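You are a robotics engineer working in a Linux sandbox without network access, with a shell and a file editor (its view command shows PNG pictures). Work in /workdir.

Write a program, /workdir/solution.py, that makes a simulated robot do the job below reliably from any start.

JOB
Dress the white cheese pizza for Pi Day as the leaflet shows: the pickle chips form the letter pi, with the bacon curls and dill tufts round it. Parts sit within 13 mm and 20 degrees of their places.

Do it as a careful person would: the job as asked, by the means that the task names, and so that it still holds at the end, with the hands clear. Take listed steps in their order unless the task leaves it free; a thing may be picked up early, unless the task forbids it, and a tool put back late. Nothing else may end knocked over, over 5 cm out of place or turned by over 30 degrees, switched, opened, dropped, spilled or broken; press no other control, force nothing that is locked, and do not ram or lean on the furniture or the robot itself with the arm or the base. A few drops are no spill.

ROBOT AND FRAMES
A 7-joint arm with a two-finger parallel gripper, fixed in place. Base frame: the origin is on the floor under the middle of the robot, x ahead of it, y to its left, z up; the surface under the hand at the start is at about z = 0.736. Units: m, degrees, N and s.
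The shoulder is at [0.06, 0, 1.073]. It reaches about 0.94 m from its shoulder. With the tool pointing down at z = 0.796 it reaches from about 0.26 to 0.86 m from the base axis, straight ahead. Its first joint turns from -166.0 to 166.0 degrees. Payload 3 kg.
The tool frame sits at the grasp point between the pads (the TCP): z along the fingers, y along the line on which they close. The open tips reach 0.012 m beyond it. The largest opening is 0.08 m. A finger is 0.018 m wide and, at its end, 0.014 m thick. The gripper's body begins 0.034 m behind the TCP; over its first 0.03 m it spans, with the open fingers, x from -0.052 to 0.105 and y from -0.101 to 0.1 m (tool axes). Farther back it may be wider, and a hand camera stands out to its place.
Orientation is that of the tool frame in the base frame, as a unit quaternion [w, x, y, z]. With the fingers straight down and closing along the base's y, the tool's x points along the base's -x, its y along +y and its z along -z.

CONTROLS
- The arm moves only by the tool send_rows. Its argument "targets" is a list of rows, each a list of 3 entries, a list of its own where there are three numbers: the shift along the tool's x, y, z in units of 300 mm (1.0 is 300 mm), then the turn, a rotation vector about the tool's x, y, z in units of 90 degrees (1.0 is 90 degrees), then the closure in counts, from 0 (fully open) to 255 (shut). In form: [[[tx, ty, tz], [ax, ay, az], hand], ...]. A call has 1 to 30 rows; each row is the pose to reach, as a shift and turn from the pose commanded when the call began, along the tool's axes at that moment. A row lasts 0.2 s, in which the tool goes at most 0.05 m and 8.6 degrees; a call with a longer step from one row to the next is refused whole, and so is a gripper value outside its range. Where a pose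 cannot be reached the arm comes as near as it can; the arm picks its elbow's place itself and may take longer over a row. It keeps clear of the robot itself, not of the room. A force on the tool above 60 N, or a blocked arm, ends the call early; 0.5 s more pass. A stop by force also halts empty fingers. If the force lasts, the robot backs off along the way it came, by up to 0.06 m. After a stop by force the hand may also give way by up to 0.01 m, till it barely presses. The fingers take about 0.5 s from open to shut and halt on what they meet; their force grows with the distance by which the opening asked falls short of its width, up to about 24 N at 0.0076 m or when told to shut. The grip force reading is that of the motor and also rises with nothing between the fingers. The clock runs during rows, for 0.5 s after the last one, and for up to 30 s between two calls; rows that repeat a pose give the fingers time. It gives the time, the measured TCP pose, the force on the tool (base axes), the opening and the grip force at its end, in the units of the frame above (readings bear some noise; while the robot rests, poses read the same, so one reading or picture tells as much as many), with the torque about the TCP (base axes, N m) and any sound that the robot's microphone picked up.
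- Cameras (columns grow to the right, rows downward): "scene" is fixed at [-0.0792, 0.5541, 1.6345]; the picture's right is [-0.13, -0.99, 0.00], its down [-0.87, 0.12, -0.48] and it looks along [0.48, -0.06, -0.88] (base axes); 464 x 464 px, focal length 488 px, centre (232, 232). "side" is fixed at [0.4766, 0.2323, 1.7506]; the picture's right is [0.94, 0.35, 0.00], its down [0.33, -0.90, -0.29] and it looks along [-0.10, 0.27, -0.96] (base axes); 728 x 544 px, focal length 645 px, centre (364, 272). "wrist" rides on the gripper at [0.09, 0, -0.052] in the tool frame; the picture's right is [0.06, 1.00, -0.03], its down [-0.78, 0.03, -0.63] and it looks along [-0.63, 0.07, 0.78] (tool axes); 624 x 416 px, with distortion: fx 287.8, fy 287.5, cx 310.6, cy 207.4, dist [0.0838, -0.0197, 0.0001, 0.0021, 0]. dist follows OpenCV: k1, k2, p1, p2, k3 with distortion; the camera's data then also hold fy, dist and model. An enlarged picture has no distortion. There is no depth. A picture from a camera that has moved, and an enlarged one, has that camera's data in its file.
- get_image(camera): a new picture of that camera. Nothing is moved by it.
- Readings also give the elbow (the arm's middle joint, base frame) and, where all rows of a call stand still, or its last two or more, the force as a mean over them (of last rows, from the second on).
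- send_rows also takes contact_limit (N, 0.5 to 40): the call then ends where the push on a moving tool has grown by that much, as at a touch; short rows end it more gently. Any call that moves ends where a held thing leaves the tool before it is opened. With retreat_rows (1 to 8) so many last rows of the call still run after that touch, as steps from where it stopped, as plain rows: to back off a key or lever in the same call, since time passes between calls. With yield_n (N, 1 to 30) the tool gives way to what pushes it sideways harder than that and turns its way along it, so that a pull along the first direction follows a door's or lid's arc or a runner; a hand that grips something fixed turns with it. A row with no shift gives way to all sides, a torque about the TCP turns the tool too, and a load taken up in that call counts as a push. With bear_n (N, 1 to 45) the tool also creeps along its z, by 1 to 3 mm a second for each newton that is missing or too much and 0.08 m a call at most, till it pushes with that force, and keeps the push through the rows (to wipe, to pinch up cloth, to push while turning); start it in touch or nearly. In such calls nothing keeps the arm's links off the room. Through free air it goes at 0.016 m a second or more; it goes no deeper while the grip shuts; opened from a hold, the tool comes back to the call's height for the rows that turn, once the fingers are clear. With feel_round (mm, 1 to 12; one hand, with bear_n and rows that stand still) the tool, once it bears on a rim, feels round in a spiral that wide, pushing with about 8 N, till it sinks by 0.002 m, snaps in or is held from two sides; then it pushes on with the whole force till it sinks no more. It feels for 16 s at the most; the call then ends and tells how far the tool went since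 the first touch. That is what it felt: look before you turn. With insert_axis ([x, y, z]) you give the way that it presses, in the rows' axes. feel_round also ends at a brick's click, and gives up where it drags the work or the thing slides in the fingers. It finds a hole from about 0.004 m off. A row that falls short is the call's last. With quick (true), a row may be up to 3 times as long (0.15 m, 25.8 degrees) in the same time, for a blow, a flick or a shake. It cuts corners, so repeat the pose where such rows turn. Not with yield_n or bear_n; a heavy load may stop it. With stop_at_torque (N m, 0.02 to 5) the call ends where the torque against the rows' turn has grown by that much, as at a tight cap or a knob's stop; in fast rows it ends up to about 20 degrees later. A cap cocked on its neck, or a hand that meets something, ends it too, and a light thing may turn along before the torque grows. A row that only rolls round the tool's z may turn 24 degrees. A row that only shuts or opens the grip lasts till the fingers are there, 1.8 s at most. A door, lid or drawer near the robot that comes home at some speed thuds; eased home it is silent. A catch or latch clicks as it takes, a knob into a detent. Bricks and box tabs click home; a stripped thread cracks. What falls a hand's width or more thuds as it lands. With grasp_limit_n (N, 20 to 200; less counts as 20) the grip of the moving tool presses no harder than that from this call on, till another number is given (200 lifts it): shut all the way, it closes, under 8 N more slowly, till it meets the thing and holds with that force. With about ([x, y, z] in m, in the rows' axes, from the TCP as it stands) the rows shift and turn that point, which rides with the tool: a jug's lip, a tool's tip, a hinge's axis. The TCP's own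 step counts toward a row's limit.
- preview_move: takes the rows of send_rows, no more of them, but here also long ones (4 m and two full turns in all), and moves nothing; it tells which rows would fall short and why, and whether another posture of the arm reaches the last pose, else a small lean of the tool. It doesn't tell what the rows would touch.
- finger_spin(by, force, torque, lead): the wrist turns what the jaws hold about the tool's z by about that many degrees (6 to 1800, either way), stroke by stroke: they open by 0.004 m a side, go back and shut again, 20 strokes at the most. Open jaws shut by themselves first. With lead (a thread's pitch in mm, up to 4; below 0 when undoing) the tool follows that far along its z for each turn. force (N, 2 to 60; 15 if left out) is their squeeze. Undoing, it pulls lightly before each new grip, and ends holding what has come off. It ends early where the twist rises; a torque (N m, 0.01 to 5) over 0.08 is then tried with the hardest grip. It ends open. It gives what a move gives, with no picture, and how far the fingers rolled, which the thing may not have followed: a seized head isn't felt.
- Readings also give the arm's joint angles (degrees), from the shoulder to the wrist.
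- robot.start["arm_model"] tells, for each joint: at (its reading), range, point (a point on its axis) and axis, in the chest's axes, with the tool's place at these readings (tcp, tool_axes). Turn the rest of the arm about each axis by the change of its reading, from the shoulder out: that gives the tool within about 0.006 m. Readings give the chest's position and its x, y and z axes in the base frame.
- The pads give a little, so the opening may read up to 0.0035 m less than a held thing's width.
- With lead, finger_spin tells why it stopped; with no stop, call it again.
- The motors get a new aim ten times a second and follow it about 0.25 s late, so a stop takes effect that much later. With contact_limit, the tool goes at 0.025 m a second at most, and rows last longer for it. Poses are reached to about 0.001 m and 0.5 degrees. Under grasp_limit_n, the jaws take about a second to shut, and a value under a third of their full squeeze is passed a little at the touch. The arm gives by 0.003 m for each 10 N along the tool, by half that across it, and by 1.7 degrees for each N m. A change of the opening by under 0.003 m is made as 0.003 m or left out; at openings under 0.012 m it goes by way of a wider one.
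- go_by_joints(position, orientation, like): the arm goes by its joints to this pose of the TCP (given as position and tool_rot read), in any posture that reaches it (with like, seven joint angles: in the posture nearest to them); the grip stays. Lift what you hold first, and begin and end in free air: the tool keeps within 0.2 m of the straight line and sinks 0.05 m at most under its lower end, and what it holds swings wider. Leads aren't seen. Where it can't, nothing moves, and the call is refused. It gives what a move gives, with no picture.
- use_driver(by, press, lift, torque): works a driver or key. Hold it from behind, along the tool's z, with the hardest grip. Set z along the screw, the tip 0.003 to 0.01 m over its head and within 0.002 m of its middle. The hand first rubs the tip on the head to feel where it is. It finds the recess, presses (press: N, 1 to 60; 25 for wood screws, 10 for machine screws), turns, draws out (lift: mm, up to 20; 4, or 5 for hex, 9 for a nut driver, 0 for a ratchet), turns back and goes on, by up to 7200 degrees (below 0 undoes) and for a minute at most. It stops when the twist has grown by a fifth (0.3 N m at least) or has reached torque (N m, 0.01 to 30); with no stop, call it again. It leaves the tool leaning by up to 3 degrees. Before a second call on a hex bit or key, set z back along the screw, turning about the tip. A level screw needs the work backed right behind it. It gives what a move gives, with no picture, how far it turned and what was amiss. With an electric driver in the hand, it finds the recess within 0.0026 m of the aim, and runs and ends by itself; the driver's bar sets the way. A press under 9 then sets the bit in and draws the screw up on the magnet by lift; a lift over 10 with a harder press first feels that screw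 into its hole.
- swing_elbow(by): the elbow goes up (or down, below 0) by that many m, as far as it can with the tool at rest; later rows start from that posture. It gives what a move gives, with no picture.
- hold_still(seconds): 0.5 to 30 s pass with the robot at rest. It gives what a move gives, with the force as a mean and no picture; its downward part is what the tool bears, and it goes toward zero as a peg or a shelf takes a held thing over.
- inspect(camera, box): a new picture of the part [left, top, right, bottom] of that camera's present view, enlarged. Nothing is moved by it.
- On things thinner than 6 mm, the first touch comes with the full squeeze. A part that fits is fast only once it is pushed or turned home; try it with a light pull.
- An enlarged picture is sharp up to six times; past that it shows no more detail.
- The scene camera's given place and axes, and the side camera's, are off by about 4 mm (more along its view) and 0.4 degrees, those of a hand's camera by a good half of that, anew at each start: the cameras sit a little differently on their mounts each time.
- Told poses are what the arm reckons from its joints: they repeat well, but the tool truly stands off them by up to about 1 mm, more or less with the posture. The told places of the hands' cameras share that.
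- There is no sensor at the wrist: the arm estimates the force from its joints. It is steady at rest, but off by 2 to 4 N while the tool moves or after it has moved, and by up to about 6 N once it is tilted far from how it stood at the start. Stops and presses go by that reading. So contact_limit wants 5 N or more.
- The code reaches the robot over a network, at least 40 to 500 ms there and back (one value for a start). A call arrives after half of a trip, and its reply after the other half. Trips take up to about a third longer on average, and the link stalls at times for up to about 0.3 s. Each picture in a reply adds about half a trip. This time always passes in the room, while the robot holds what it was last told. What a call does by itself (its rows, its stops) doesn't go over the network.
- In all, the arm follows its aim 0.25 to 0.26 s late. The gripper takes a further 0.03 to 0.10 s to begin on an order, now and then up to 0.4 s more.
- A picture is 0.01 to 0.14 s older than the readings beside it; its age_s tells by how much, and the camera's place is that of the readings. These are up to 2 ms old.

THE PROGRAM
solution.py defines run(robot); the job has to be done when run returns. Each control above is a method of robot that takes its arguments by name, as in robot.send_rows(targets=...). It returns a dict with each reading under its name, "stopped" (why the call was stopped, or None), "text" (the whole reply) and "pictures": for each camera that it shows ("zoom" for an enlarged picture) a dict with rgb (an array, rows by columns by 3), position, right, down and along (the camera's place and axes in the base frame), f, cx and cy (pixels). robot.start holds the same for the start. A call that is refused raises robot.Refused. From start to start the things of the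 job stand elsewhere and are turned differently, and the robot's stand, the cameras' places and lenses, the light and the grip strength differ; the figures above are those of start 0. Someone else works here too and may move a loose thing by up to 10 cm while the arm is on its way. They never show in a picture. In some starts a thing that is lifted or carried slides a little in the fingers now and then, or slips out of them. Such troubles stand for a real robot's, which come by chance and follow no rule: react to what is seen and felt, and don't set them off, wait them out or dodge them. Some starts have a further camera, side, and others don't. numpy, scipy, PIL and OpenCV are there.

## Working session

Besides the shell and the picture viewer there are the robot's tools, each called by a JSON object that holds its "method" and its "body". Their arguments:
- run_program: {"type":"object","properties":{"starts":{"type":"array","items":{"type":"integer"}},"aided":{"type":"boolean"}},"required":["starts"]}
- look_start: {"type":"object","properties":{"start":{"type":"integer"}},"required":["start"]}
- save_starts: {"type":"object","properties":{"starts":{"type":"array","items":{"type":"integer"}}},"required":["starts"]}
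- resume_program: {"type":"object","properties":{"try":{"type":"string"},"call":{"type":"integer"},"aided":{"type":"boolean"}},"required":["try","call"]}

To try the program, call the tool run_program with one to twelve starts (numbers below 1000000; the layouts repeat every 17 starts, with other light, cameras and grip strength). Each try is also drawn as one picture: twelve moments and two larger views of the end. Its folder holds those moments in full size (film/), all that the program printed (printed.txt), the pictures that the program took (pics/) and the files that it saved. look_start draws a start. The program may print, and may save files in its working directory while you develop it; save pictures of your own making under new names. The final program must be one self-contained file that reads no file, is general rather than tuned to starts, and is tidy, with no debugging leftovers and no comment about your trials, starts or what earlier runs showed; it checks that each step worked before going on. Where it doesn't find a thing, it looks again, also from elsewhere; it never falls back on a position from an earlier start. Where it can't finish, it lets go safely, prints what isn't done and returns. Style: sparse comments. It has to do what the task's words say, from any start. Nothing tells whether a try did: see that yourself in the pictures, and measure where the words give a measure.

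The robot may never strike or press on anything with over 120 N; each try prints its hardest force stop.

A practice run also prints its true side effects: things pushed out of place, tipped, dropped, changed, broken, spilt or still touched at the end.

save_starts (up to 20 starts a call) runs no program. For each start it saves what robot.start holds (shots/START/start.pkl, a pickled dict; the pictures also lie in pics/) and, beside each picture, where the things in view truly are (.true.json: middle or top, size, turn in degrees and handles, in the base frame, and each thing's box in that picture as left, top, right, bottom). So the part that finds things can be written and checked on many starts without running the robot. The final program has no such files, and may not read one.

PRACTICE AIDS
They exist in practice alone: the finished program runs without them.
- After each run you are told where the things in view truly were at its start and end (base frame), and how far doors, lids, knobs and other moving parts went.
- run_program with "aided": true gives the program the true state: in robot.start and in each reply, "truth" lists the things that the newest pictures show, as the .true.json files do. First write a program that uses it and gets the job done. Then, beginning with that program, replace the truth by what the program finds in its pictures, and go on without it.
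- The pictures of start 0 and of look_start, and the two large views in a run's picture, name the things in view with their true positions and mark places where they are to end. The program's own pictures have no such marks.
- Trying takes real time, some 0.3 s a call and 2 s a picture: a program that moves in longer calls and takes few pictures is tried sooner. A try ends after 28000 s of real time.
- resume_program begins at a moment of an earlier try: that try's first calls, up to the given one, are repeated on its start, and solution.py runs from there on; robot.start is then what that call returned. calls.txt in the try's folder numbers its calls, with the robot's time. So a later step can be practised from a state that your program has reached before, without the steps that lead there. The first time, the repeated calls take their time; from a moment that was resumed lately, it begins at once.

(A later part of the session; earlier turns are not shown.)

{"method": "run_program", "body": {"starts": [17,18,19,20,21,22,23,24,25,26,27,28], "aided": true}}

```text
start 17: the program ran to its end; ended at 125 s after 78 calls; force stops 0; side effects: none; picture: runs/012_start17/film.png
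truly, at the start (base frame, m): pickle chip middle [0.251, 0.586, 0.749], turned -31.0 degrees; pickle chip middle [0.205, 0.617, 0.749], turned -79.0 degrees; pickle chip middle [0.162, 0.648, 0.749], turned 161.0 degrees; pickle chip middle [0.123, 0.68, 0.749], turned -132.0 degrees; pickle chip middle [0.283, 0.631, 0.749], turned 107.0 degrees; pickle chip middle [0.24, 0.66, 0.749], turned -39.0 degrees; pickle chip middle [0.196, 0.691, 0.749], turned -17.0 degrees; pickle chip middle [0.153, 0.726, 0.749], turned 167.0 degrees; pickle chip middle [0.315, 0.674, 0.749], turned -135.0 degrees; pickle chip middle [0.273, 0.705, 0.749], turned 150.0 degrees; pickle chip middle [0.228, 0.734, 0.749], turned -35.0 degrees; pickle chip middle [0.185, 0.767, 0.749], turned -100.0 degrees; pickle chip middle [0.347, 0.715, 0.749], turned -163.0 degrees; bacon curl middle [0.656, 0.318, 0.751], turned -23.0 degrees; bacon curl middle [0.644, 0.358, 0.751], turned 22.0 degrees; bacon curl middle [0.692, 0.418, 0.751], turned 179.0 degrees
truly, at the end (base frame, m): pickle chip middle [0.251, 0.586, 0.749], turned -31.0 degrees; pickle chip middle [0.205, 0.617, 0.749], turned -79.0 degrees; pickle chip middle [0.163, 0.648, 0.749], turned 161.0 degrees; pickle chip middle [0.123, 0.68, 0.749], turned -132.0 degrees; pickle chip middle [0.283, 0.631, 0.749], turned 107.0 degrees; pickle chip middle [0.24, 0.66, 0.749], turned -39.0 degrees; pickle chip middle [0.196, 0.691, 0.749], turned -17.0 degrees; pickle chip middle [0.153, 0.726, 0.749], turned 167.0 degrees; pickle chip middle [0.315, 0.674, 0.749], turned -135.0 degrees; pickle chip middle [0.273, 0.705, 0.749], turned 150.0 degrees; pickle chip middle [0.228, 0.734, 0.749], turned -35.0 degrees; pickle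 chip middle [0.185, 0.767, 0.749], turned -100.0 degrees; pickle chip middle [0.347, 0.715, 0.749], turned -163.0 degrees; bacon curl middle [0.656, 0.318, 0.751], turned -23.0 degrees; bacon curl middle [0.644, 0.358, 0.751], turned 22.0 degrees; bacon curl middle [0.692, 0.418, 0.751], turned 179.0 degrees

start 18: the program ran to its end; ended at 139 s after 83 calls; force stops 0; side effects: none; picture: runs/012_start18/film.png
truly, at the start (base frame, m): pickle chip middle [0.249, 0.598, 0.759], turned -31.0 degrees; pickle chip middle [0.204, 0.628, 0.759], turned -78.0 degrees; pickle chip middle [0.161, 0.659, 0.759], turned 161.0 degrees; pickle chip middle [0.122, 0.691, 0.759], turned -132.0 degrees; pickle chip middle [0.281, 0.643, 0.759], turned 107.0 degrees; pickle chip middle [0.238, 0.671, 0.759], turned -39.0 degrees; pickle chip middle [0.194, 0.702, 0.759], turned -16.0 degrees; pickle chip middle [0.152, 0.737, 0.759], turned 167.0 degrees; pickle chip middle [0.313, 0.685, 0.759], turned -135.0 degrees; pickle chip middle [0.271, 0.716, 0.759], turned 150.0 degrees; pickle chip middle [0.226, 0.745, 0.759], turned -35.0 degrees; pickle chip middle [0.183, 0.778, 0.759], turned -99.0 degrees; pickle chip middle [0.344, 0.727, 0.759], turned -163.0 degrees; bacon curl middle [0.595, 0.25, 0.762], turned -27.0 degrees; bacon curl middle [0.635, 0.25, 0.762], turned -61.0 degrees; bacon curl middle [0.705, 0.317, 0.762], turned 167.0 degrees
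truly, at the end (base frame, m): pickle chip middle [0.249, 0.598, 0.759], turned -31.0 degrees; pickle chip middle [0.204, 0.628, 0.759], turned -78.0 degrees; pickle chip middle [0.161, 0.66, 0.759], turned 161.0 degrees; pickle chip middle [0.122, 0.691, 0.759], turned -132.0 degrees; pickle chip middle [0.281, 0.643, 0.759], turned 107.0 degrees; pickle chip middle [0.238, 0.672, 0.759], turned -39.0 degrees; pickle chip middle [0.194, 0.702, 0.759], turned -16.0 degrees; pickle chip middle [0.152, 0.737, 0.759], turned 167.0 degrees; pickle chip middle [0.313, 0.685, 0.759], turned -135.0 degrees; pickle chip middle [0.271, 0.716, 0.759], turned 150.0 degrees; pickle chip middle [0.226, 0.745, 0.759], turned -35.0 degrees; pickle chip middle [0.183, 0.778, 0.759], turned -99.0 degrees; pickle chip middle [0.344, 0.727, 0.759], turned -163.0 degrees; bacon curl middle [0.595, 0.25, 0.762], turned -27.0 degrees; bacon curl middle [0.635, 0.25, 0.762], turned -61.0 degrees; bacon curl middle [0.705, 0.317, 0.762], turned 167.0 degrees

start 19: the program ran to its end; ended at 128 s after 68 calls; force stops 0; side effects: none; picture: runs/012_start19/film.png
truly, at the start (base frame, m): pickle chip middle [0.275, 0.597, 0.752], turned -28.0 degrees; pickle chip middle [0.228, 0.625, 0.752], turned -76.0 degrees; pickle chip middle [0.184, 0.654, 0.752], turned 164.0 degrees; pickle chip middle [0.143, 0.685, 0.752], turned -129.0 degrees; pickle chip middle [0.304, 0.643, 0.752], turned 109.0 degrees; pickle chip middle [0.26, 0.67, 0.752], turned -36.0 degrees; pickle chip middle [0.215, 0.699, 0.752], turned -14.0 degrees; pickle chip middle [0.172, 0.732, 0.752], turned 169.0 degrees; pickle chip middle [0.335, 0.687, 0.752], turned -132.0 degrees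; pickle chip middle [0.292, 0.716, 0.752], turned 153.0 degrees; pickle chip middle [0.245, 0.743, 0.752], turned -33.0 degrees; pickle chip middle [0.201, 0.774, 0.752], turned -97.0 degrees; pickle chip middle [0.364, 0.73, 0.752], turned -160.0 degrees; bacon curl middle [0.674, 0.342, 0.755], turned -110.0 degrees; bacon curl middle [0.702, 0.384, 0.755], turned 114.0 degrees; bacon curl middle [0.782, 0.416, 0.755], turned -116.0 degrees
truly, at the end (base frame, m): pickle chip middle [0.275, 0.597, 0.752], turned -28.0 degrees; pickle chip middle [0.228, 0.625, 0.752], turned -76.0 degrees; pickle chip middle [0.184, 0.654, 0.752], turned 164.0 degrees; pickle chip middle [0.143, 0.685, 0.752], turned -129.0 degrees; pickle chip middle [0.304, 0.643, 0.752], turned 109.0 degrees; pickle chip middle [0.26, 0.67, 0.752], turned -36.0 degrees; pickle chip middle [0.215, 0.699, 0.752], turned -14.0 degrees; pickle chip middle [0.172, 0.732, 0.752], turned 169.0 degrees; pickle chip middle [0.335, 0.687, 0.752], turned -132.0 degrees; pickle chip middle [0.292, 0.716, 0.752], turned 153.0 degrees; pickle chip middle [0.245, 0.743, 0.752], turned -33.0 degrees; pickle chip middle [0.201, 0.774, 0.752], turned -97.0 degrees; pickle chip middle [0.364, 0.73, 0.752], turned -160.0 degrees; bacon curl middle [0.674, 0.342, 0.755], turned -110.0 degrees; bacon curl middle [0.702, 0.384, 0.755], turned 114.0 degrees; bacon curl middle [0.782, 0.416, 0.755], turned -116.0 degrees

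start 20: the program ran to its end; ended at 110 s after 68 calls; force stops 0; side effects: none; picture: runs/012_start20/film.png
truly, at the start (base frame, m): pickle chip middle [0.294, 0.597, 0.757], turned -37.0 degrees; pickle chip middle [0.246, 0.637, 0.757], turned -84.0 degrees; pickle chip middle [0.202, 0.677, 0.757], turned 155.0 degrees; pickle chip middle [0.162, 0.718, 0.757], turned -138.0 degrees; pickle chip middle [0.335, 0.644, 0.757], turned 101.0 degrees; pickle chip middle [0.29, 0.682, 0.757], turned -45.0 degrees; pickle chip middle [0.244, 0.722, 0.757], turned -22.0 degrees; pickle chip middle [0.201, 0.766, 0.757], turned 161.0 degrees; pickle chip middle [0.377, 0.688, 0.757], turned -141.0 degrees; pickle chip middle [0.333, 0.728, 0.757], turned 144.0 degrees; pickle chip middle [0.286, 0.766, 0.757], turned -41.0 degrees; pickle chip middle [0.241, 0.808, 0.757], turned -106.0 degrees; pickle chip middle [0.417, 0.731, 0.757], turned -169.0 degrees; bacon curl middle [0.704, 0.275, 0.76], turned -156.0 degrees; bacon curl middle [0.734, 0.302, 0.76], turned 3.0 degrees; bacon curl middle [0.764, 0.367, 0.76], turned -90.0 degrees
truly, at the end (base frame, m): pickle chip middle [0.294, 0.597, 0.757], turned -37.0 degrees; pickle chip middle [0.246, 0.637, 0.757], turned -84.0 degrees; pickle chip middle [0.202, 0.677, 0.757], turned 155.0 degrees; pickle chip middle [0.162, 0.718, 0.757], turned -138.0 degrees; pickle chip middle [0.335, 0.644, 0.757], turned 101.0 degrees; pickle chip middle [0.29, 0.682, 0.757], turned -45.0 degrees; pickle chip middle [0.244, 0.722, 0.757], turned -22.0 degrees; pickle chip middle [0.201, 0.766, 0.757], turned 161.0 degrees; pickle chip middle [0.377, 0.688, 0.757], turned -141.0 degrees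; pickle chip middle [0.333, 0.728, 0.757], turned 144.0 degrees; pickle chip middle [0.286, 0.766, 0.757], turned -41.0 degrees; pickle chip middle [0.241, 0.808, 0.757], turned -106.0 degrees; pickle chip middle [0.417, 0.731, 0.757], turned -169.0 degrees; bacon curl middle [0.704, 0.275, 0.76], turned -156.0 degrees; bacon curl middle [0.734, 0.302, 0.76], turned 3.0 degrees; bacon curl middle [0.764, 0.367, 0.76], turned -90.0 degrees

start 21: the program ran to its end; ended at 136 s after 73 calls; force stops 0; side effects: none; picture: runs/012_start21/film.png
truly, at the start (base frame, m): pickle chip middle [0.368, 0.586, 0.756], turned -38.0 degrees; pickle chip middle [0.32, 0.628, 0.756], turned -86.0 degrees; pickle chip middle [0.276, 0.67, 0.756], turned 154.0 degrees; pickle chip middle [0.235, 0.712, 0.756], turned -139.0 degrees; pickle chip middle [0.41, 0.632, 0.756], turned 99.0 degrees; pickle chip middle [0.366, 0.672, 0.756], turned -46.0 degrees; pickle chip middle [0.32, 0.714, 0.756], turned -24.0 degrees; pickle chip middle [0.277, 0.76, 0.756], turned 159.0 degrees; pickle chip middle [0.454, 0.676, 0.756], turned -142.0 degrees; pickle chip middle [0.41, 0.718, 0.756], turned 143.0 degrees; pickle chip middle [0.363, 0.758, 0.756], turned -43.0 degrees; pickle chip middle [0.319, 0.802, 0.756], turned -107.0 degrees; pickle chip middle [0.496, 0.719, 0.756], turned -170.0 degrees; bacon curl middle [0.681, 0.189, 0.757], turned 140.0 degrees; bacon curl middle [0.73, 0.224, 0.757], turned -115.0 degrees; bacon curl middle [0.766, 0.305, 0.757], turned -115.0 degrees
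truly, at the end (base frame, m): pickle chip middle [0.368, 0.586, 0.756], turned -38.0 degrees; pickle chip middle [0.32, 0.628, 0.756], turned -86.0 degrees; pickle chip middle [0.276, 0.67, 0.756], turned 154.0 degrees; pickle chip middle [0.235, 0.712, 0.756], turned -139.0 degrees; pickle chip middle [0.41, 0.632, 0.756], turned 99.0 degrees; pickle chip middle [0.366, 0.672, 0.756], turned -46.0 degrees; pickle chip middle [0.32, 0.714, 0.756], turned -24.0 degrees; pickle chip middle [0.277, 0.76, 0.756], turned 159.0 degrees; pickle chip middle [0.454, 0.676, 0.756], turned -142.0 degrees; pickle chip middle [0.41, 0.718, 0.756], turned 143.0 degrees; pickle chip middle [0.363, 0.758, 0.756], turned -43.0 degrees; pickle chip middle [0.319, 0.802, 0.756], turned -107.0 degrees; pickle chip middle [0.496, 0.719, 0.756], turned -170.0 degrees; bacon curl middle [0.681, 0.189, 0.757], turned 140.0 degrees; bacon curl middle [0.73, 0.224, 0.757], turned -115.0 degrees; bacon curl middle [0.766, 0.305, 0.757], turned -115.0 degrees

start 22: the program ran to its end; ended at 116 s after 68 calls; force stops 0; side effects: none; picture: runs/012_start22/film.png
truly, at the start (base frame, m): pickle chip middle [0.27, 0.586, 0.745], turned -28.0 degrees; pickle chip middle [0.215, 0.619, 0.745], turned -75.0 degrees; pickle chip middle [0.164, 0.652, 0.745], turned 164.0 degrees; pickle chip middle [0.116, 0.687, 0.745], turned -129.0 degrees; pickle chip middle [0.304, 0.64, 0.745], turned 110.0 degrees; pickle chip middle [0.253, 0.671, 0.745], turned -36.0 degrees; pickle chip middle [0.2, 0.704, 0.745], turned -13.0 degrees; pickle chip middle [0.149, 0.742, 0.745], turned 170.0 degrees; pickle chip middle [0.339, 0.692, 0.745], turned -132.0 degrees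; pickle chip middle [0.288, 0.725, 0.745], turned 153.0 degrees; pickle chip middle [0.234, 0.756, 0.745], turned -32.0 degrees; pickle chip middle [0.182, 0.792, 0.745], turned -96.0 degrees; pickle chip middle [0.373, 0.742, 0.745], turned -160.0 degrees; bacon curl middle [0.665, 0.337, 0.747], turned -137.0 degrees; bacon curl middle [0.716, 0.375, 0.747], turned 151.0 degrees; bacon curl middle [0.785, 0.417, 0.747], turned -129.0 degrees
truly, at the end (base frame, m): pickle chip middle [0.27, 0.586, 0.745], turned -28.0 degrees; pickle chip middle [0.215, 0.619, 0.745], turned -75.0 degrees; pickle chip middle [0.164, 0.652, 0.745], turned 164.0 degrees; pickle chip middle [0.116, 0.687, 0.745], turned -129.0 degrees; pickle chip middle [0.304, 0.64, 0.745], turned 110.0 degrees; pickle chip middle [0.253, 0.671, 0.745], turned -36.0 degrees; pickle chip middle [0.2, 0.704, 0.745], turned -13.0 degrees; pickle chip middle [0.149, 0.742, 0.745], turned 170.0 degrees; pickle chip middle [0.339, 0.692, 0.745], turned -132.0 degrees; pickle chip middle [0.288, 0.725, 0.745], turned 153.0 degrees; pickle chip middle [0.234, 0.756, 0.745], turned -32.0 degrees; pickle chip middle [0.182, 0.792, 0.745], turned -96.0 degrees; pickle chip middle [0.373, 0.742, 0.745], turned -160.0 degrees; bacon curl middle [0.665, 0.337, 0.747], turned -137.0 degrees; bacon curl middle [0.716, 0.375, 0.747], turned 151.0 degrees; bacon curl middle [0.785, 0.417, 0.747], turned -129.0 degrees

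start 23: the program ran to its end; ended at 140 s after 83 calls; force stops 0; side effects: none; picture: runs/012_start23/film.png
truly, at the start (base frame, m): pickle chip middle [0.291, 0.514, 0.762], turned -56.0 degrees; pickle chip middle [0.261, 0.563, 0.762], turned -104.0 degrees; pickle chip middle [0.235, 0.612, 0.762], turned 136.0 degrees; pickle chip middle [0.212, 0.659, 0.762], turned -157.0 degrees; pickle chip middle [0.34, 0.542, 0.762], turned 81.0 degrees; pickle chip middle [0.313, 0.589, 0.762], turned -64.0 degrees; pickle chip middle [0.285, 0.637, 0.762], turned -42.0 degrees; pickle chip middle [0.261, 0.689, 0.762], turned 141.0 degrees; pickle chip middle [0.39, 0.568, 0.762], turned -160.0 degrees; pickle chip middle [0.364, 0.616, 0.762], turned 125.0 degrees; pickle chip middle [0.335, 0.664, 0.762], turned -61.0 degrees; pickle chip middle [0.309, 0.714, 0.762], turned -125.0 degrees; pickle chip middle [0.438, 0.593, 0.762], turned 172.0 degrees; bacon curl middle [0.606, 0.148, 0.765], turned -11.0 degrees; bacon curl middle [0.67, 0.201, 0.765], turned -141.0 degrees; bacon curl middle [0.687, 0.253, 0.765], turned -69.0 degrees
truly, at the end (base frame, m): pickle chip middle [0.291, 0.514, 0.762], turned -56.0 degrees; pickle chip middle [0.261, 0.563, 0.762], turned -104.0 degrees; pickle chip middle [0.235, 0.612, 0.762], turned 136.0 degrees; pickle chip middle [0.212, 0.66, 0.762], turned -157.0 degrees; pickle chip middle [0.341, 0.542, 0.762], turned 81.0 degrees; pickle chip middle [0.313, 0.589, 0.762], turned -64.0 degrees; pickle chip middle [0.285, 0.637, 0.762], turned -42.0 degrees; pickle chip middle [0.261, 0.689, 0.762], turned 141.0 degrees; pickle chip middle [0.364, 0.616, 0.762], turned 125.0 degrees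; pickle chip middle [0.335, 0.664, 0.762], turned -61.0 degrees; pickle chip middle [0.309, 0.714, 0.762], turned -125.0 degrees; pickle chip middle [0.438, 0.593, 0.762], turned 172.0 degrees; bacon curl middle [0.606, 0.148, 0.765], turned -11.0 degrees; bacon curl middle [0.67, 0.201, 0.765], turned -141.0 degrees; bacon curl middle [0.687, 0.253, 0.765], turned -69.0 degrees; dill tuft middle [0.649, 0.118, 0.764], turned 161.0 degrees

start 24: the program ran to its end; ended at 125 s after 68 calls; force stops 0; side effects: none; picture: runs/012_start24/film.png
truly, at the start (base frame, m): pickle chip middle [0.184, 0.595, 0.749], turned -35.0 degrees; pickle chip middle [0.138, 0.629, 0.749], turned -82.0 degrees; pickle chip middle [0.096, 0.664, 0.749], turned 157.0 degrees; pickle chip middle [0.058, 0.7, 0.749], turned -136.0 degrees; pickle chip middle [0.219, 0.639, 0.749], turned 103.0 degrees; pickle chip middle [0.177, 0.672, 0.749], turned -43.0 degrees; pickle chip middle [0.133, 0.707, 0.749], turned -20.0 degrees; pickle chip middle [0.092, 0.746, 0.749], turned 163.0 degrees; pickle chip middle [0.256, 0.681, 0.749], turned -138.0 degrees; pickle chip middle [0.214, 0.716, 0.749], turned 147.0 degrees; pickle chip middle [0.17, 0.749, 0.749], turned -39.0 degrees; pickle chip middle [0.127, 0.786, 0.749], turned -103.0 degrees; pickle chip middle [0.291, 0.722, 0.749], turned -166.0 degrees; bacon curl middle [0.698, 0.306, 0.752], turned -141.0 degrees; bacon curl middle [0.717, 0.363, 0.752], turned 51.0 degrees; bacon curl middle [0.74, 0.417, 0.752], turned 155.0 degrees
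truly, at the end (base frame, m): pickle chip middle [0.184, 0.595, 0.749], turned -35.0 degrees; pickle chip middle [0.138, 0.629, 0.749], turned -82.0 degrees; pickle chip middle [0.097, 0.665, 0.749], turned 157.0 degrees; pickle chip middle [0.058, 0.701, 0.749], turned -136.0 degrees; pickle chip middle [0.219, 0.639, 0.749], turned 103.0 degrees; pickle chip middle [0.177, 0.672, 0.749], turned -43.0 degrees; pickle chip middle [0.134, 0.707, 0.749], turned -20.0 degrees; pickle chip middle [0.092, 0.746, 0.749], turned 163.0 degrees; pickle chip middle [0.256, 0.681, 0.749], turned -138.0 degrees; pickle chip middle [0.215, 0.716, 0.749], turned 147.0 degrees; pickle chip middle [0.17, 0.75, 0.749], turned -39.0 degrees; pickle chip middle [0.127, 0.786, 0.749], turned -103.0 degrees; pickle chip middle [0.291, 0.722, 0.749], turned -166.0 degrees; bacon curl middle [0.698, 0.306, 0.752], turned -141.0 degrees; bacon curl middle [0.717, 0.363, 0.752], turned 51.0 degrees; bacon curl middle [0.74, 0.417, 0.752], turned 155.0 degrees

start 25: the program ran to its end; ended at 129 s after 83 calls; force stops 0; side effects: none; picture: runs/012_start25/film.png
truly, at the start (base frame, m): pickle chip middle [0.183, 0.566, 0.752], turned -41.0 degrees; pickle chip middle [0.143, 0.603, 0.752], turned -88.0 degrees; pickle chip middle [0.107, 0.64, 0.752], turned 152.0 degrees; pickle chip middle [0.074, 0.678, 0.752], turned -142.0 degrees; pickle chip middle [0.221, 0.604, 0.752], turned 97.0 degrees; pickle chip middle [0.184, 0.64, 0.752], turned -49.0 degrees; pickle chip middle [0.146, 0.677, 0.752], turned -26.0 degrees; pickle chip middle [0.111, 0.718, 0.752], turned 157.0 degrees; pickle chip middle [0.26, 0.641, 0.752], turned -144.0 degrees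; pickle chip middle [0.224, 0.678, 0.752], turned 141.0 degrees; pickle chip middle [0.185, 0.714, 0.752], turned -45.0 degrees; pickle chip middle [0.148, 0.753, 0.752], turned -109.0 degrees; pickle chip middle [0.298, 0.676, 0.752], turned -172.0 degrees; bacon curl middle [0.614, 0.254, 0.755], turned 72.0 degrees; bacon curl middle [0.641, 0.339, 0.755], turned -106.0 degrees; bacon curl middle [0.68, 0.383, 0.755], turned 45.0 degrees
truly, at the end (base frame, m): pickle chip middle [0.183, 0.566, 0.752], turned -41.0 degrees; pickle chip middle [0.143, 0.603, 0.752], turned -88.0 degrees; pickle chip middle [0.107, 0.641, 0.752], turned 152.0 degrees; pickle chip middle [0.074, 0.679, 0.752], turned -142.0 degrees; pickle chip middle [0.222, 0.604, 0.752], turned 97.0 degrees; pickle chip middle [0.184, 0.64, 0.752], turned -49.0 degrees; pickle chip middle [0.146, 0.677, 0.752], turned -26.0 degrees; pickle chip middle [0.111, 0.718, 0.752], turned 157.0 degrees; pickle chip middle [0.26, 0.641, 0.752], turned -144.0 degrees; pickle chip middle [0.224, 0.678, 0.752], turned 141.0 degrees; pickle chip middle [0.185, 0.714, 0.752], turned -45.0 degrees; pickle chip middle [0.148, 0.753, 0.752], turned -109.0 degrees; pickle chip middle [0.298, 0.676, 0.752], turned -172.0 degrees; bacon curl middle [0.614, 0.254, 0.755], turned 72.0 degrees; bacon curl middle [0.641, 0.339, 0.755], turned -106.0 degrees; bacon curl middle [0.68, 0.383, 0.755], turned 45.0 degrees

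start 26: the program ran to its end; ended at 122 s after 63 calls; force stops 0; side effects: none; picture: runs/012_start26/film.png
truly, at the start (base frame, m): pickle chip middle [0.283, 0.511, 0.751], turned -41.0 degrees; pickle chip middle [0.243, 0.55, 0.751], turned -89.0 degrees; pickle chip middle [0.207, 0.588, 0.751], turned 151.0 degrees; pickle chip middle [0.173, 0.628, 0.751], turned -142.0 degrees; pickle chip middle [0.323, 0.55, 0.751], turned 96.0 degrees; pickle chip middle [0.285, 0.586, 0.751], turned -49.0 degrees; pickle chip middle [0.247, 0.625, 0.751], turned -27.0 degrees; pickle chip middle [0.212, 0.668, 0.751], turned 156.0 degrees; pickle chip middle [0.363, 0.586, 0.751], turned -145.0 degrees; pickle chip middle [0.327, 0.625, 0.751], turned 140.0 degrees; pickle chip middle [0.287, 0.663, 0.751], turned -46.0 degrees; pickle chip middle [0.25, 0.703, 0.751], turned -110.0 degrees; pickle chip middle [0.402, 0.622, 0.751], turned -173.0 degrees; bacon curl middle [0.751, 0.191, 0.753], turned 19.0 degrees; bacon curl middle [0.778, 0.285, 0.753], turned 137.0 degrees; bacon curl middle [0.773, 0.324, 0.753], turned -8.0 degrees
truly, at the end (base frame, m): pickle chip middle [0.284, 0.511, 0.751], turned -41.0 degrees; pickle chip middle [0.243, 0.55, 0.751], turned -89.0 degrees; pickle chip middle [0.207, 0.588, 0.751], turned 151.0 degrees; pickle chip middle [0.173, 0.628, 0.751], turned -142.0 degrees; pickle chip middle [0.323, 0.55, 0.751], turned 96.0 degrees; pickle chip middle [0.285, 0.586, 0.751], turned -49.0 degrees; pickle chip middle [0.247, 0.625, 0.751], turned -27.0 degrees; pickle chip middle [0.212, 0.668, 0.751], turned 156.0 degrees; pickle chip middle [0.363, 0.586, 0.751], turned -145.0 degrees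; pickle chip middle [0.327, 0.625, 0.751], turned 140.0 degrees; pickle chip middle [0.287, 0.663, 0.751], turned -46.0 degrees; pickle chip middle [0.25, 0.703, 0.751], turned -110.0 degrees; pickle chip middle [0.402, 0.622, 0.751], turned -173.0 degrees; bacon curl middle [0.751, 0.191, 0.753], turned 19.0 degrees; bacon curl middle [0.778, 0.285, 0.753], turned 137.0 degrees; bacon curl middle [0.773, 0.324, 0.753], turned -8.0 degrees

start 27: the program ran to its end; ended at 110 s after 63 calls; force stops 0; side effects: none; picture: runs/012_start27/film.png
truly, at the start (base frame, m): pickle chip middle [0.339, 0.561, 0.754], turned -55.0 degrees; pickle chip middle [0.309, 0.608, 0.754], turned -103.0 degrees; pickle chip middle [0.282, 0.655, 0.754], turned 137.0 degrees; pickle chip middle [0.259, 0.702, 0.754], turned -156.0 degrees; pickle chip middle [0.387, 0.589, 0.754], turned 83.0 degrees; pickle chip middle [0.359, 0.634, 0.754], turned -63.0 degrees; pickle chip middle [0.331, 0.682, 0.754], turned -41.0 degrees; pickle chip middle [0.306, 0.732, 0.754], turned 143.0 degrees; pickle chip middle [0.436, 0.616, 0.754], turned -159.0 degrees; pickle chip middle [0.409, 0.662, 0.754], turned 126.0 degrees; pickle chip middle [0.379, 0.709, 0.754], turned -59.0 degrees; pickle chip middle [0.353, 0.757, 0.754], turned -124.0 degrees; pickle chip middle [0.482, 0.641, 0.754], turned 173.0 degrees; bacon curl middle [0.757, 0.202, 0.757], turned -110.0 degrees; bacon curl middle [0.8, 0.239, 0.757], turned -158.0 degrees; bacon curl middle [0.851, 0.315, 0.757], turned -118.0 degrees
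truly, at the end (base frame, m): pickle chip middle [0.339, 0.561, 0.754], turned -55.0 degrees; pickle chip middle [0.309, 0.608, 0.754], turned -103.0 degrees; pickle chip middle [0.282, 0.655, 0.754], turned 137.0 degrees; pickle chip middle [0.259, 0.702, 0.754], turned -156.0 degrees; pickle chip middle [0.387, 0.589, 0.754], turned 83.0 degrees; pickle chip middle [0.359, 0.634, 0.754], turned -63.0 degrees; pickle chip middle [0.331, 0.682, 0.754], turned -41.0 degrees; pickle chip middle [0.306, 0.732, 0.754], turned 143.0 degrees; pickle chip middle [0.436, 0.616, 0.754], turned -159.0 degrees; pickle chip middle [0.409, 0.662, 0.754], turned 126.0 degrees; pickle chip middle [0.379, 0.709, 0.754], turned -59.0 degrees; pickle chip middle [0.353, 0.757, 0.754], turned -124.0 degrees; pickle chip middle [0.482, 0.641, 0.754], turned 173.0 degrees; bacon curl middle [0.757, 0.202, 0.757], turned -110.0 degrees; bacon curl middle [0.8, 0.239, 0.757], turned -158.0 degrees; bacon curl middle [0.851, 0.315, 0.757], turned -118.0 degrees

start 28: the program ran to its end; ended at 126 s after 78 calls; force stops 0; side effects: none; picture: runs/012_start28/film.png
truly, at the start (base frame, m): pickle chip middle [0.211, 0.597, 0.746], turned -43.0 degrees; pickle chip middle [0.169, 0.64, 0.746], turned -90.0 degrees; pickle chip middle [0.131, 0.682, 0.746], turned 149.0 degrees; pickle chip middle [0.096, 0.724, 0.746], turned -144.0 degrees; pickle chip middle [0.254, 0.638, 0.746], turned 95.0 degrees; pickle chip middle [0.215, 0.678, 0.746], turned -51.0 degrees; pickle chip middle [0.175, 0.72, 0.746], turned -28.0 degrees; pickle chip middle [0.138, 0.766, 0.746], turned 155.0 degrees; pickle chip middle [0.297, 0.676, 0.746], turned -146.0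 degrees; pickle chip middle [0.26, 0.718, 0.746], turned 139.0 degrees; pickle chip middle [0.218, 0.759, 0.746], turned -47.0 degrees; pickle chip middle [0.18, 0.803, 0.746], turned -111.0 degrees; pickle chip middle [0.34, 0.713, 0.746], turned -175.0 degrees; bacon curl middle [0.649, 0.306, 0.749], turned -69.0 degrees; bacon curl middle [0.674, 0.362, 0.749], turned -95.0 degrees; bacon curl middle [0.718, 0.372, 0.749], turned 15.0 degrees
truly, at the end (base frame, m): pickle chip middle [0.211, 0.598, 0.746], turned -43.0 degrees; pickle chip middle [0.169, 0.64, 0.746], turned -90.0 degrees; pickle chip middle [0.131, 0.682, 0.746], turned 149.0 degrees; pickle chip middle [0.096, 0.725, 0.746], turned -144.0 degrees; pickle chip middle [0.254, 0.638, 0.746], turned 95.0 degrees; pickle chip middle [0.215, 0.678, 0.746], turned -51.0 degrees; pickle chip middle [0.175, 0.72, 0.746], turned -28.0 degrees; pickle chip middle [0.138, 0.766, 0.746], turned 155.0 degrees; pickle chip middle [0.298, 0.676, 0.746], turned -146.0 degrees; pickle chip middle [0.26, 0.718, 0.746], turned 139.0 degrees; pickle chip middle [0.219, 0.759, 0.746], turned -47.0 degrees; pickle chip middle [0.18, 0.803, 0.746], turned -111.0 degrees; pickle chip middle [0.34, 0.713, 0.746], turned -175.0 degrees; bacon curl middle [0.649, 0.306, 0.749], turned -69.0 degrees; bacon curl middle [0.674, 0.362, 0.749], turned -95.0 degrees; bacon curl middle [0.718, 0.372, 0.749], turned 15.0 degrees
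```

{"method": "run_program", "body": {"starts": [29,30,31,32,33], "aided": true}}

```text
start 29: the program ran to its end; ended at 161 s after 83 calls; force stops 0; side effects: none; picture: runs/013_start29/film.png
truly, at the start (base frame, m): pickle chip middle [0.239, 0.605, 0.759], turned -38.0 degrees; pickle chip middle [0.194, 0.643, 0.759], turned -85.0 degrees; pickle chip middle [0.153, 0.682, 0.759], turned 154.0 degrees; pickle chip middle [0.115, 0.721, 0.759], turned -139.0 degrees; pickle chip middle [0.278, 0.649, 0.759], turned 100.0 degrees; pickle chip middle [0.236, 0.685, 0.759], turned -46.0 degrees; pickle chip middle [0.193, 0.723, 0.759], turned -23.0 degrees; pickle chip middle [0.153, 0.766, 0.759], turned 160.0 degrees; pickle chip middle [0.318, 0.69, 0.759], turned -141.0 degrees; pickle chip middle [0.277, 0.728, 0.759], turned 143.0 degrees; pickle chip middle [0.233, 0.765, 0.759], turned -42.0 degrees; pickle chip middle [0.191, 0.805, 0.759], turned -106.0 degrees; pickle chip middle [0.356, 0.73, 0.759], turned -170.0 degrees; bacon curl middle [0.593, 0.309, 0.762], turned 74.0 degrees; bacon curl middle [0.631, 0.324, 0.762], turned 92.0 degrees; bacon curl middle [0.669, 0.346, 0.762], turned -32.0 degrees
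truly, at the end (base frame, m): pickle chip middle [0.239, 0.605, 0.759], turned -38.0 degrees; pickle chip middle [0.194, 0.643, 0.759], turned -85.0 degrees; pickle chip middle [0.153, 0.682, 0.759], turned 154.0 degrees; pickle chip middle [0.115, 0.721, 0.759], turned -139.0 degrees; pickle chip middle [0.278, 0.649, 0.759], turned 100.0 degrees; pickle chip middle [0.236, 0.685, 0.759], turned -46.0 degrees; pickle chip middle [0.193, 0.723, 0.759], turned -23.0 degrees; pickle chip middle [0.153, 0.766, 0.759], turned 160.0 degrees; pickle chip middle [0.318, 0.69, 0.759], turned -141.0 degrees; pickle chip middle [0.277, 0.728, 0.759], turned 143.0 degrees; pickle chip middle [0.233, 0.765, 0.759], turned -42.0 degrees; pickle chip middle [0.191, 0.805, 0.759], turned -106.0 degrees; pickle chip middle [0.356, 0.73, 0.759], turned -170.0 degrees; bacon curl middle [0.593, 0.309, 0.762], turned 74.0 degrees; bacon curl middle [0.631, 0.324, 0.762], turned 92.0 degrees; bacon curl middle [0.669, 0.346, 0.762], turned -32.0 degrees

start 30: the program ran to its end; ended at 126 s after 78 calls; force stops 0; side effects: none; picture: runs/013_start30/film.png
truly, at the start (base frame, m): pickle chip middle [0.293, 0.513, 0.747], turned -50.0 degrees; pickle chip middle [0.259, 0.558, 0.747], turned -98.0 degrees; pickle chip middle [0.229, 0.603, 0.747], turned 142.0 degrees; pickle chip middle [0.201, 0.648, 0.747], turned -151.0 degrees; pickle chip middle [0.339, 0.546, 0.747], turned 87.0 degrees; pickle chip middle [0.307, 0.589, 0.747], turned -58.0 degrees; pickle chip middle [0.275, 0.634, 0.747], turned -36.0 degrees; pickle chip middle [0.246, 0.682, 0.747], turned 147.0 degrees; pickle chip middle [0.385, 0.576, 0.747], turned -154.0 degrees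; pickle chip middle [0.355, 0.621, 0.747], turned 131.0 degrees; pickle chip middle [0.321, 0.665, 0.747], turned -55.0 degrees; pickle chip middle [0.29, 0.711, 0.747], turned -119.0 degrees; pickle chip middle [0.43, 0.606, 0.747], turned 178.0 degrees; bacon curl middle [0.64, 0.197, 0.75], turned 118.0 degrees; bacon curl middle [0.695, 0.235, 0.75], turned -31.0 degrees; bacon curl middle [0.728, 0.28, 0.75], turned -136.0 degrees
truly, at the end (base frame, m): pickle chip middle [0.293, 0.513, 0.747], turned -50.0 degrees; pickle chip middle [0.259, 0.558, 0.747], turned -98.0 degrees; pickle chip middle [0.229, 0.603, 0.747], turned 142.0 degrees; pickle chip middle [0.201, 0.648, 0.747], turned -151.0 degrees; pickle chip middle [0.339, 0.546, 0.747], turned 87.0 degrees; pickle chip middle [0.307, 0.589, 0.747], turned -58.0 degrees; pickle chip middle [0.275, 0.634, 0.747], turned -36.0 degrees; pickle chip middle [0.246, 0.682, 0.747], turned 147.0 degrees; pickle chip middle [0.385, 0.576, 0.747], turned -154.0 degrees; pickle chip middle [0.355, 0.621, 0.747], turned 131.0 degrees; pickle chip middle [0.321, 0.665, 0.747], turned -55.0 degrees; pickle chip middle [0.29, 0.711, 0.747], turned -119.0 degrees; pickle chip middle [0.43, 0.606, 0.747], turned 178.0 degrees; bacon curl middle [0.64, 0.197, 0.75], turned 118.0 degrees; bacon curl middle [0.695, 0.235, 0.75], turned -31.0 degrees; bacon curl middle [0.728, 0.28, 0.75], turned -136.0 degrees

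start 31: the program ran to its end; ended at 111 s after 63 calls; force stops 0; side effects: none; picture: runs/013_start31/film.png
truly, at the start (base frame, m): pickle chip middle [0.257, 0.559, 0.746], turned -33.0 degrees; pickle chip middle [0.209, 0.594, 0.746], turned -81.0 degrees; pickle chip middle [0.165, 0.629, 0.746], turned 159.0 degrees; pickle chip middle [0.124, 0.665, 0.746], turned -134.0 degrees; pickle chip middle [0.293, 0.606, 0.746], turned 105.0 degrees; pickle chip middle [0.248, 0.639, 0.746], turned -41.0 degrees; pickle chip middle [0.202, 0.674, 0.746], turned -19.0 degrees; pickle chip middle [0.158, 0.713, 0.746], turned 165.0 degrees; pickle chip middle [0.33, 0.65, 0.746], turned -137.0 degrees; pickle chip middle [0.286, 0.685, 0.746], turned 148.0 degrees; pickle chip middle [0.238, 0.719, 0.746], turned -37.0 degrees; pickle chip middle [0.193, 0.756, 0.746], turned -102.0 degrees; pickle chip middle [0.365, 0.694, 0.746], turned -165.0 degrees; bacon curl middle [0.679, 0.333, 0.747], turned 24.0 degrees; bacon curl middle [0.714, 0.401, 0.747], turned 95.0 degrees; bacon curl middle [0.799, 0.419, 0.747], turned 108.0 degrees
truly, at the end (base frame, m): pickle chip middle [0.257, 0.559, 0.746], turned -33.0 degrees; pickle chip middle [0.209, 0.594, 0.746], turned -81.0 degrees; pickle chip middle [0.165, 0.629, 0.746], turned 159.0 degrees; pickle chip middle [0.124, 0.665, 0.746], turned -134.0 degrees; pickle chip middle [0.293, 0.606, 0.746], turned 105.0 degrees; pickle chip middle [0.248, 0.639, 0.746], turned -41.0 degrees; pickle chip middle [0.202, 0.674, 0.746], turned -19.0 degrees; pickle chip middle [0.158, 0.713, 0.746], turned 165.0 degrees; pickle chip middle [0.33, 0.65, 0.746], turned -137.0 degrees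; pickle chip middle [0.286, 0.686, 0.746], turned 148.0 degrees; pickle chip middle [0.238, 0.719, 0.746], turned -37.0 degrees; pickle chip middle [0.193, 0.756, 0.746], turned -102.0 degrees; pickle chip middle [0.365, 0.694, 0.746], turned -165.0 degrees; bacon curl middle [0.679, 0.333, 0.747], turned 24.0 degrees; bacon curl middle [0.714, 0.401, 0.747], turned 95.0 degrees; bacon curl middle [0.799, 0.419, 0.747], turned 108.0 degrees

start 32: the program ran to its end; ended at 123 s after 73 calls; force stops 0; side effects: none; picture: runs/013_start32/film.png
truly, at the start (base frame, m): pickle chip middle [0.266, 0.567, 0.747], turned -45.0 degrees; pickle chip middle [0.224, 0.613, 0.747], turned -93.0 degrees; pickle chip middle [0.187, 0.659, 0.747], turned 147.0 degrees; pickle chip middle [0.153, 0.705, 0.747], turned -146.0 degrees; pickle chip middle [0.313, 0.607, 0.747], turned 92.0 degrees; pickle chip middle [0.274, 0.651, 0.747], turned -53.0 degrees; pickle chip middle [0.235, 0.697, 0.747], turned -31.0 degrees; pickle chip middle [0.199, 0.747, 0.747], turned 152.0 degrees; pickle chip middle [0.36, 0.644, 0.747], turned -149.0 degrees; pickle chip middle [0.323, 0.69, 0.747], turned 136.0 degrees; pickle chip middle [0.282, 0.735, 0.747], turned -50.0 degrees; pickle chip middle [0.244, 0.783, 0.747], turned -114.0 degrees; pickle chip middle [0.406, 0.681, 0.747], turned -177.0 degrees; bacon curl middle [0.665, 0.292, 0.748], turned -70.0 degrees; bacon curl middle [0.717, 0.298, 0.748], turned -42.0 degrees; bacon curl middle [0.798, 0.329, 0.748], turned -75.0 degrees
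truly, at the end (base frame, m): pickle chip middle [0.266, 0.567, 0.747], turned -45.0 degrees; pickle chip middle [0.224, 0.613, 0.747], turned -93.0 degrees; pickle chip middle [0.187, 0.659, 0.747], turned 147.0 degrees; pickle chip middle [0.153, 0.705, 0.747], turned -146.0 degrees; pickle chip middle [0.313, 0.607, 0.747], turned 92.0 degrees; pickle chip middle [0.274, 0.651, 0.747], turned -53.0 degrees; pickle chip middle [0.235, 0.697, 0.747], turned -31.0 degrees; pickle chip middle [0.199, 0.747, 0.747], turned 152.0 degrees; pickle chip middle [0.36, 0.644, 0.747], turned -149.0 degrees; pickle chip middle [0.323, 0.69, 0.747], turned 136.0 degrees; pickle chip middle [0.282, 0.735, 0.747], turned -50.0 degrees; pickle chip middle [0.244, 0.783, 0.747], turned -114.0 degrees; pickle chip middle [0.406, 0.681, 0.747], turned -177.0 degrees; bacon curl middle [0.665, 0.292, 0.748], turned -70.0 degrees; bacon curl middle [0.717, 0.298, 0.748], turned -42.0 degrees; bacon curl middle [0.798, 0.329, 0.748], turned -75.0 degrees

start 33: the program crashed; ended at 46 s after 33 calls; force stops 0; side effects: none; picture: runs/013_start33/film.png
truly, at the start (base frame, m): pickle chip middle [0.238, 0.563, 0.745], turned -24.0 degrees; pickle chip middle [0.189, 0.588, 0.745], turned -72.0 degrees; pickle chip middle [0.144, 0.614, 0.745], turned 168.0 degrees; pickle chip middle [0.101, 0.641, 0.745], turned -126.0 degrees; pickle chip middle [0.264, 0.61, 0.745], turned 113.0 degrees; pickle chip middle [0.219, 0.634, 0.745], turned -32.0 degrees; pickle chip middle [0.172, 0.66, 0.745], turned -10.0 degrees; pickle chip middle [0.126, 0.69, 0.745], turned 173.0 degrees; pickle chip middle [0.292, 0.656, 0.745], turned -128.0 degrees; pickle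 chip middle [0.246, 0.682, 0.745], turned 157.0 degrees; pickle chip middle [0.198, 0.706, 0.745], turned -29.0 degrees; pickle chip middle [0.152, 0.734, 0.745], turned -93.0 degrees; pickle chip middle [0.318, 0.701, 0.745], turned -156.0 degrees; bacon curl middle [0.622, 0.307, 0.748], turned 3.0 degrees; bacon curl middle [0.659, 0.348, 0.748], turned -53.0 degrees; bacon curl middle [0.731, 0.418, 0.748], turned 8.0 degrees
truly, at the end (base frame, m): pickle chip middle [0.238, 0.563, 0.745], turned -24.0 degrees; pickle chip middle [0.189, 0.588, 0.745], turned -72.0 degrees; pickle chip middle [0.144, 0.614, 0.745], turned 168.0 degrees; pickle chip middle [0.101, 0.641, 0.745], turned -126.0 degrees; pickle chip middle [0.264, 0.61, 0.745], turned 113.0 degrees; pickle chip middle [0.219, 0.634, 0.745], turned -32.0 degrees; pickle chip middle [0.172, 0.66, 0.745], turned -10.0 degrees; pickle chip middle [0.126, 0.69, 0.745], turned 173.0 degrees; pickle chip middle [0.292, 0.656, 0.745], turned -128.0 degrees; pickle chip middle [0.246, 0.682, 0.745], turned 157.0 degrees; pickle chip middle [0.198, 0.706, 0.745], turned -29.0 degrees; pickle chip middle [0.152, 0.734, 0.745], turned -93.0 degrees; pickle chip middle [0.318, 0.701, 0.745], turned -156.0 degrees; bacon curl middle [0.622, 0.307, 0.748], turned 3.0 degrees; bacon curl middle [0.659, 0.348, 0.748], turned -53.0 degrees; bacon curl middle [0.731, 0.418, 0.748], turned 8.0 degrees
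Traceback (most recent call last):
  File "solution.py", line 109, in run
    a.go(C[i]+.055*UP,b+40*(i-2),hand=120,hold=2); a.shot('hoverp',C[i],.05)
                                                   ~~~~~~^^^^^^^^^^^^^^^^^^^
  File "solution.py", line 72, in shot
    r=s.r.inspect(camera='wrist',box=[int(max(0,u-h)),int(max(0,v-h)),int(min(624,u+h)),int(min(416,v+h))]);c=r['pictures']['zoom']
Refused: -112 is not a number from 0 to 416
```

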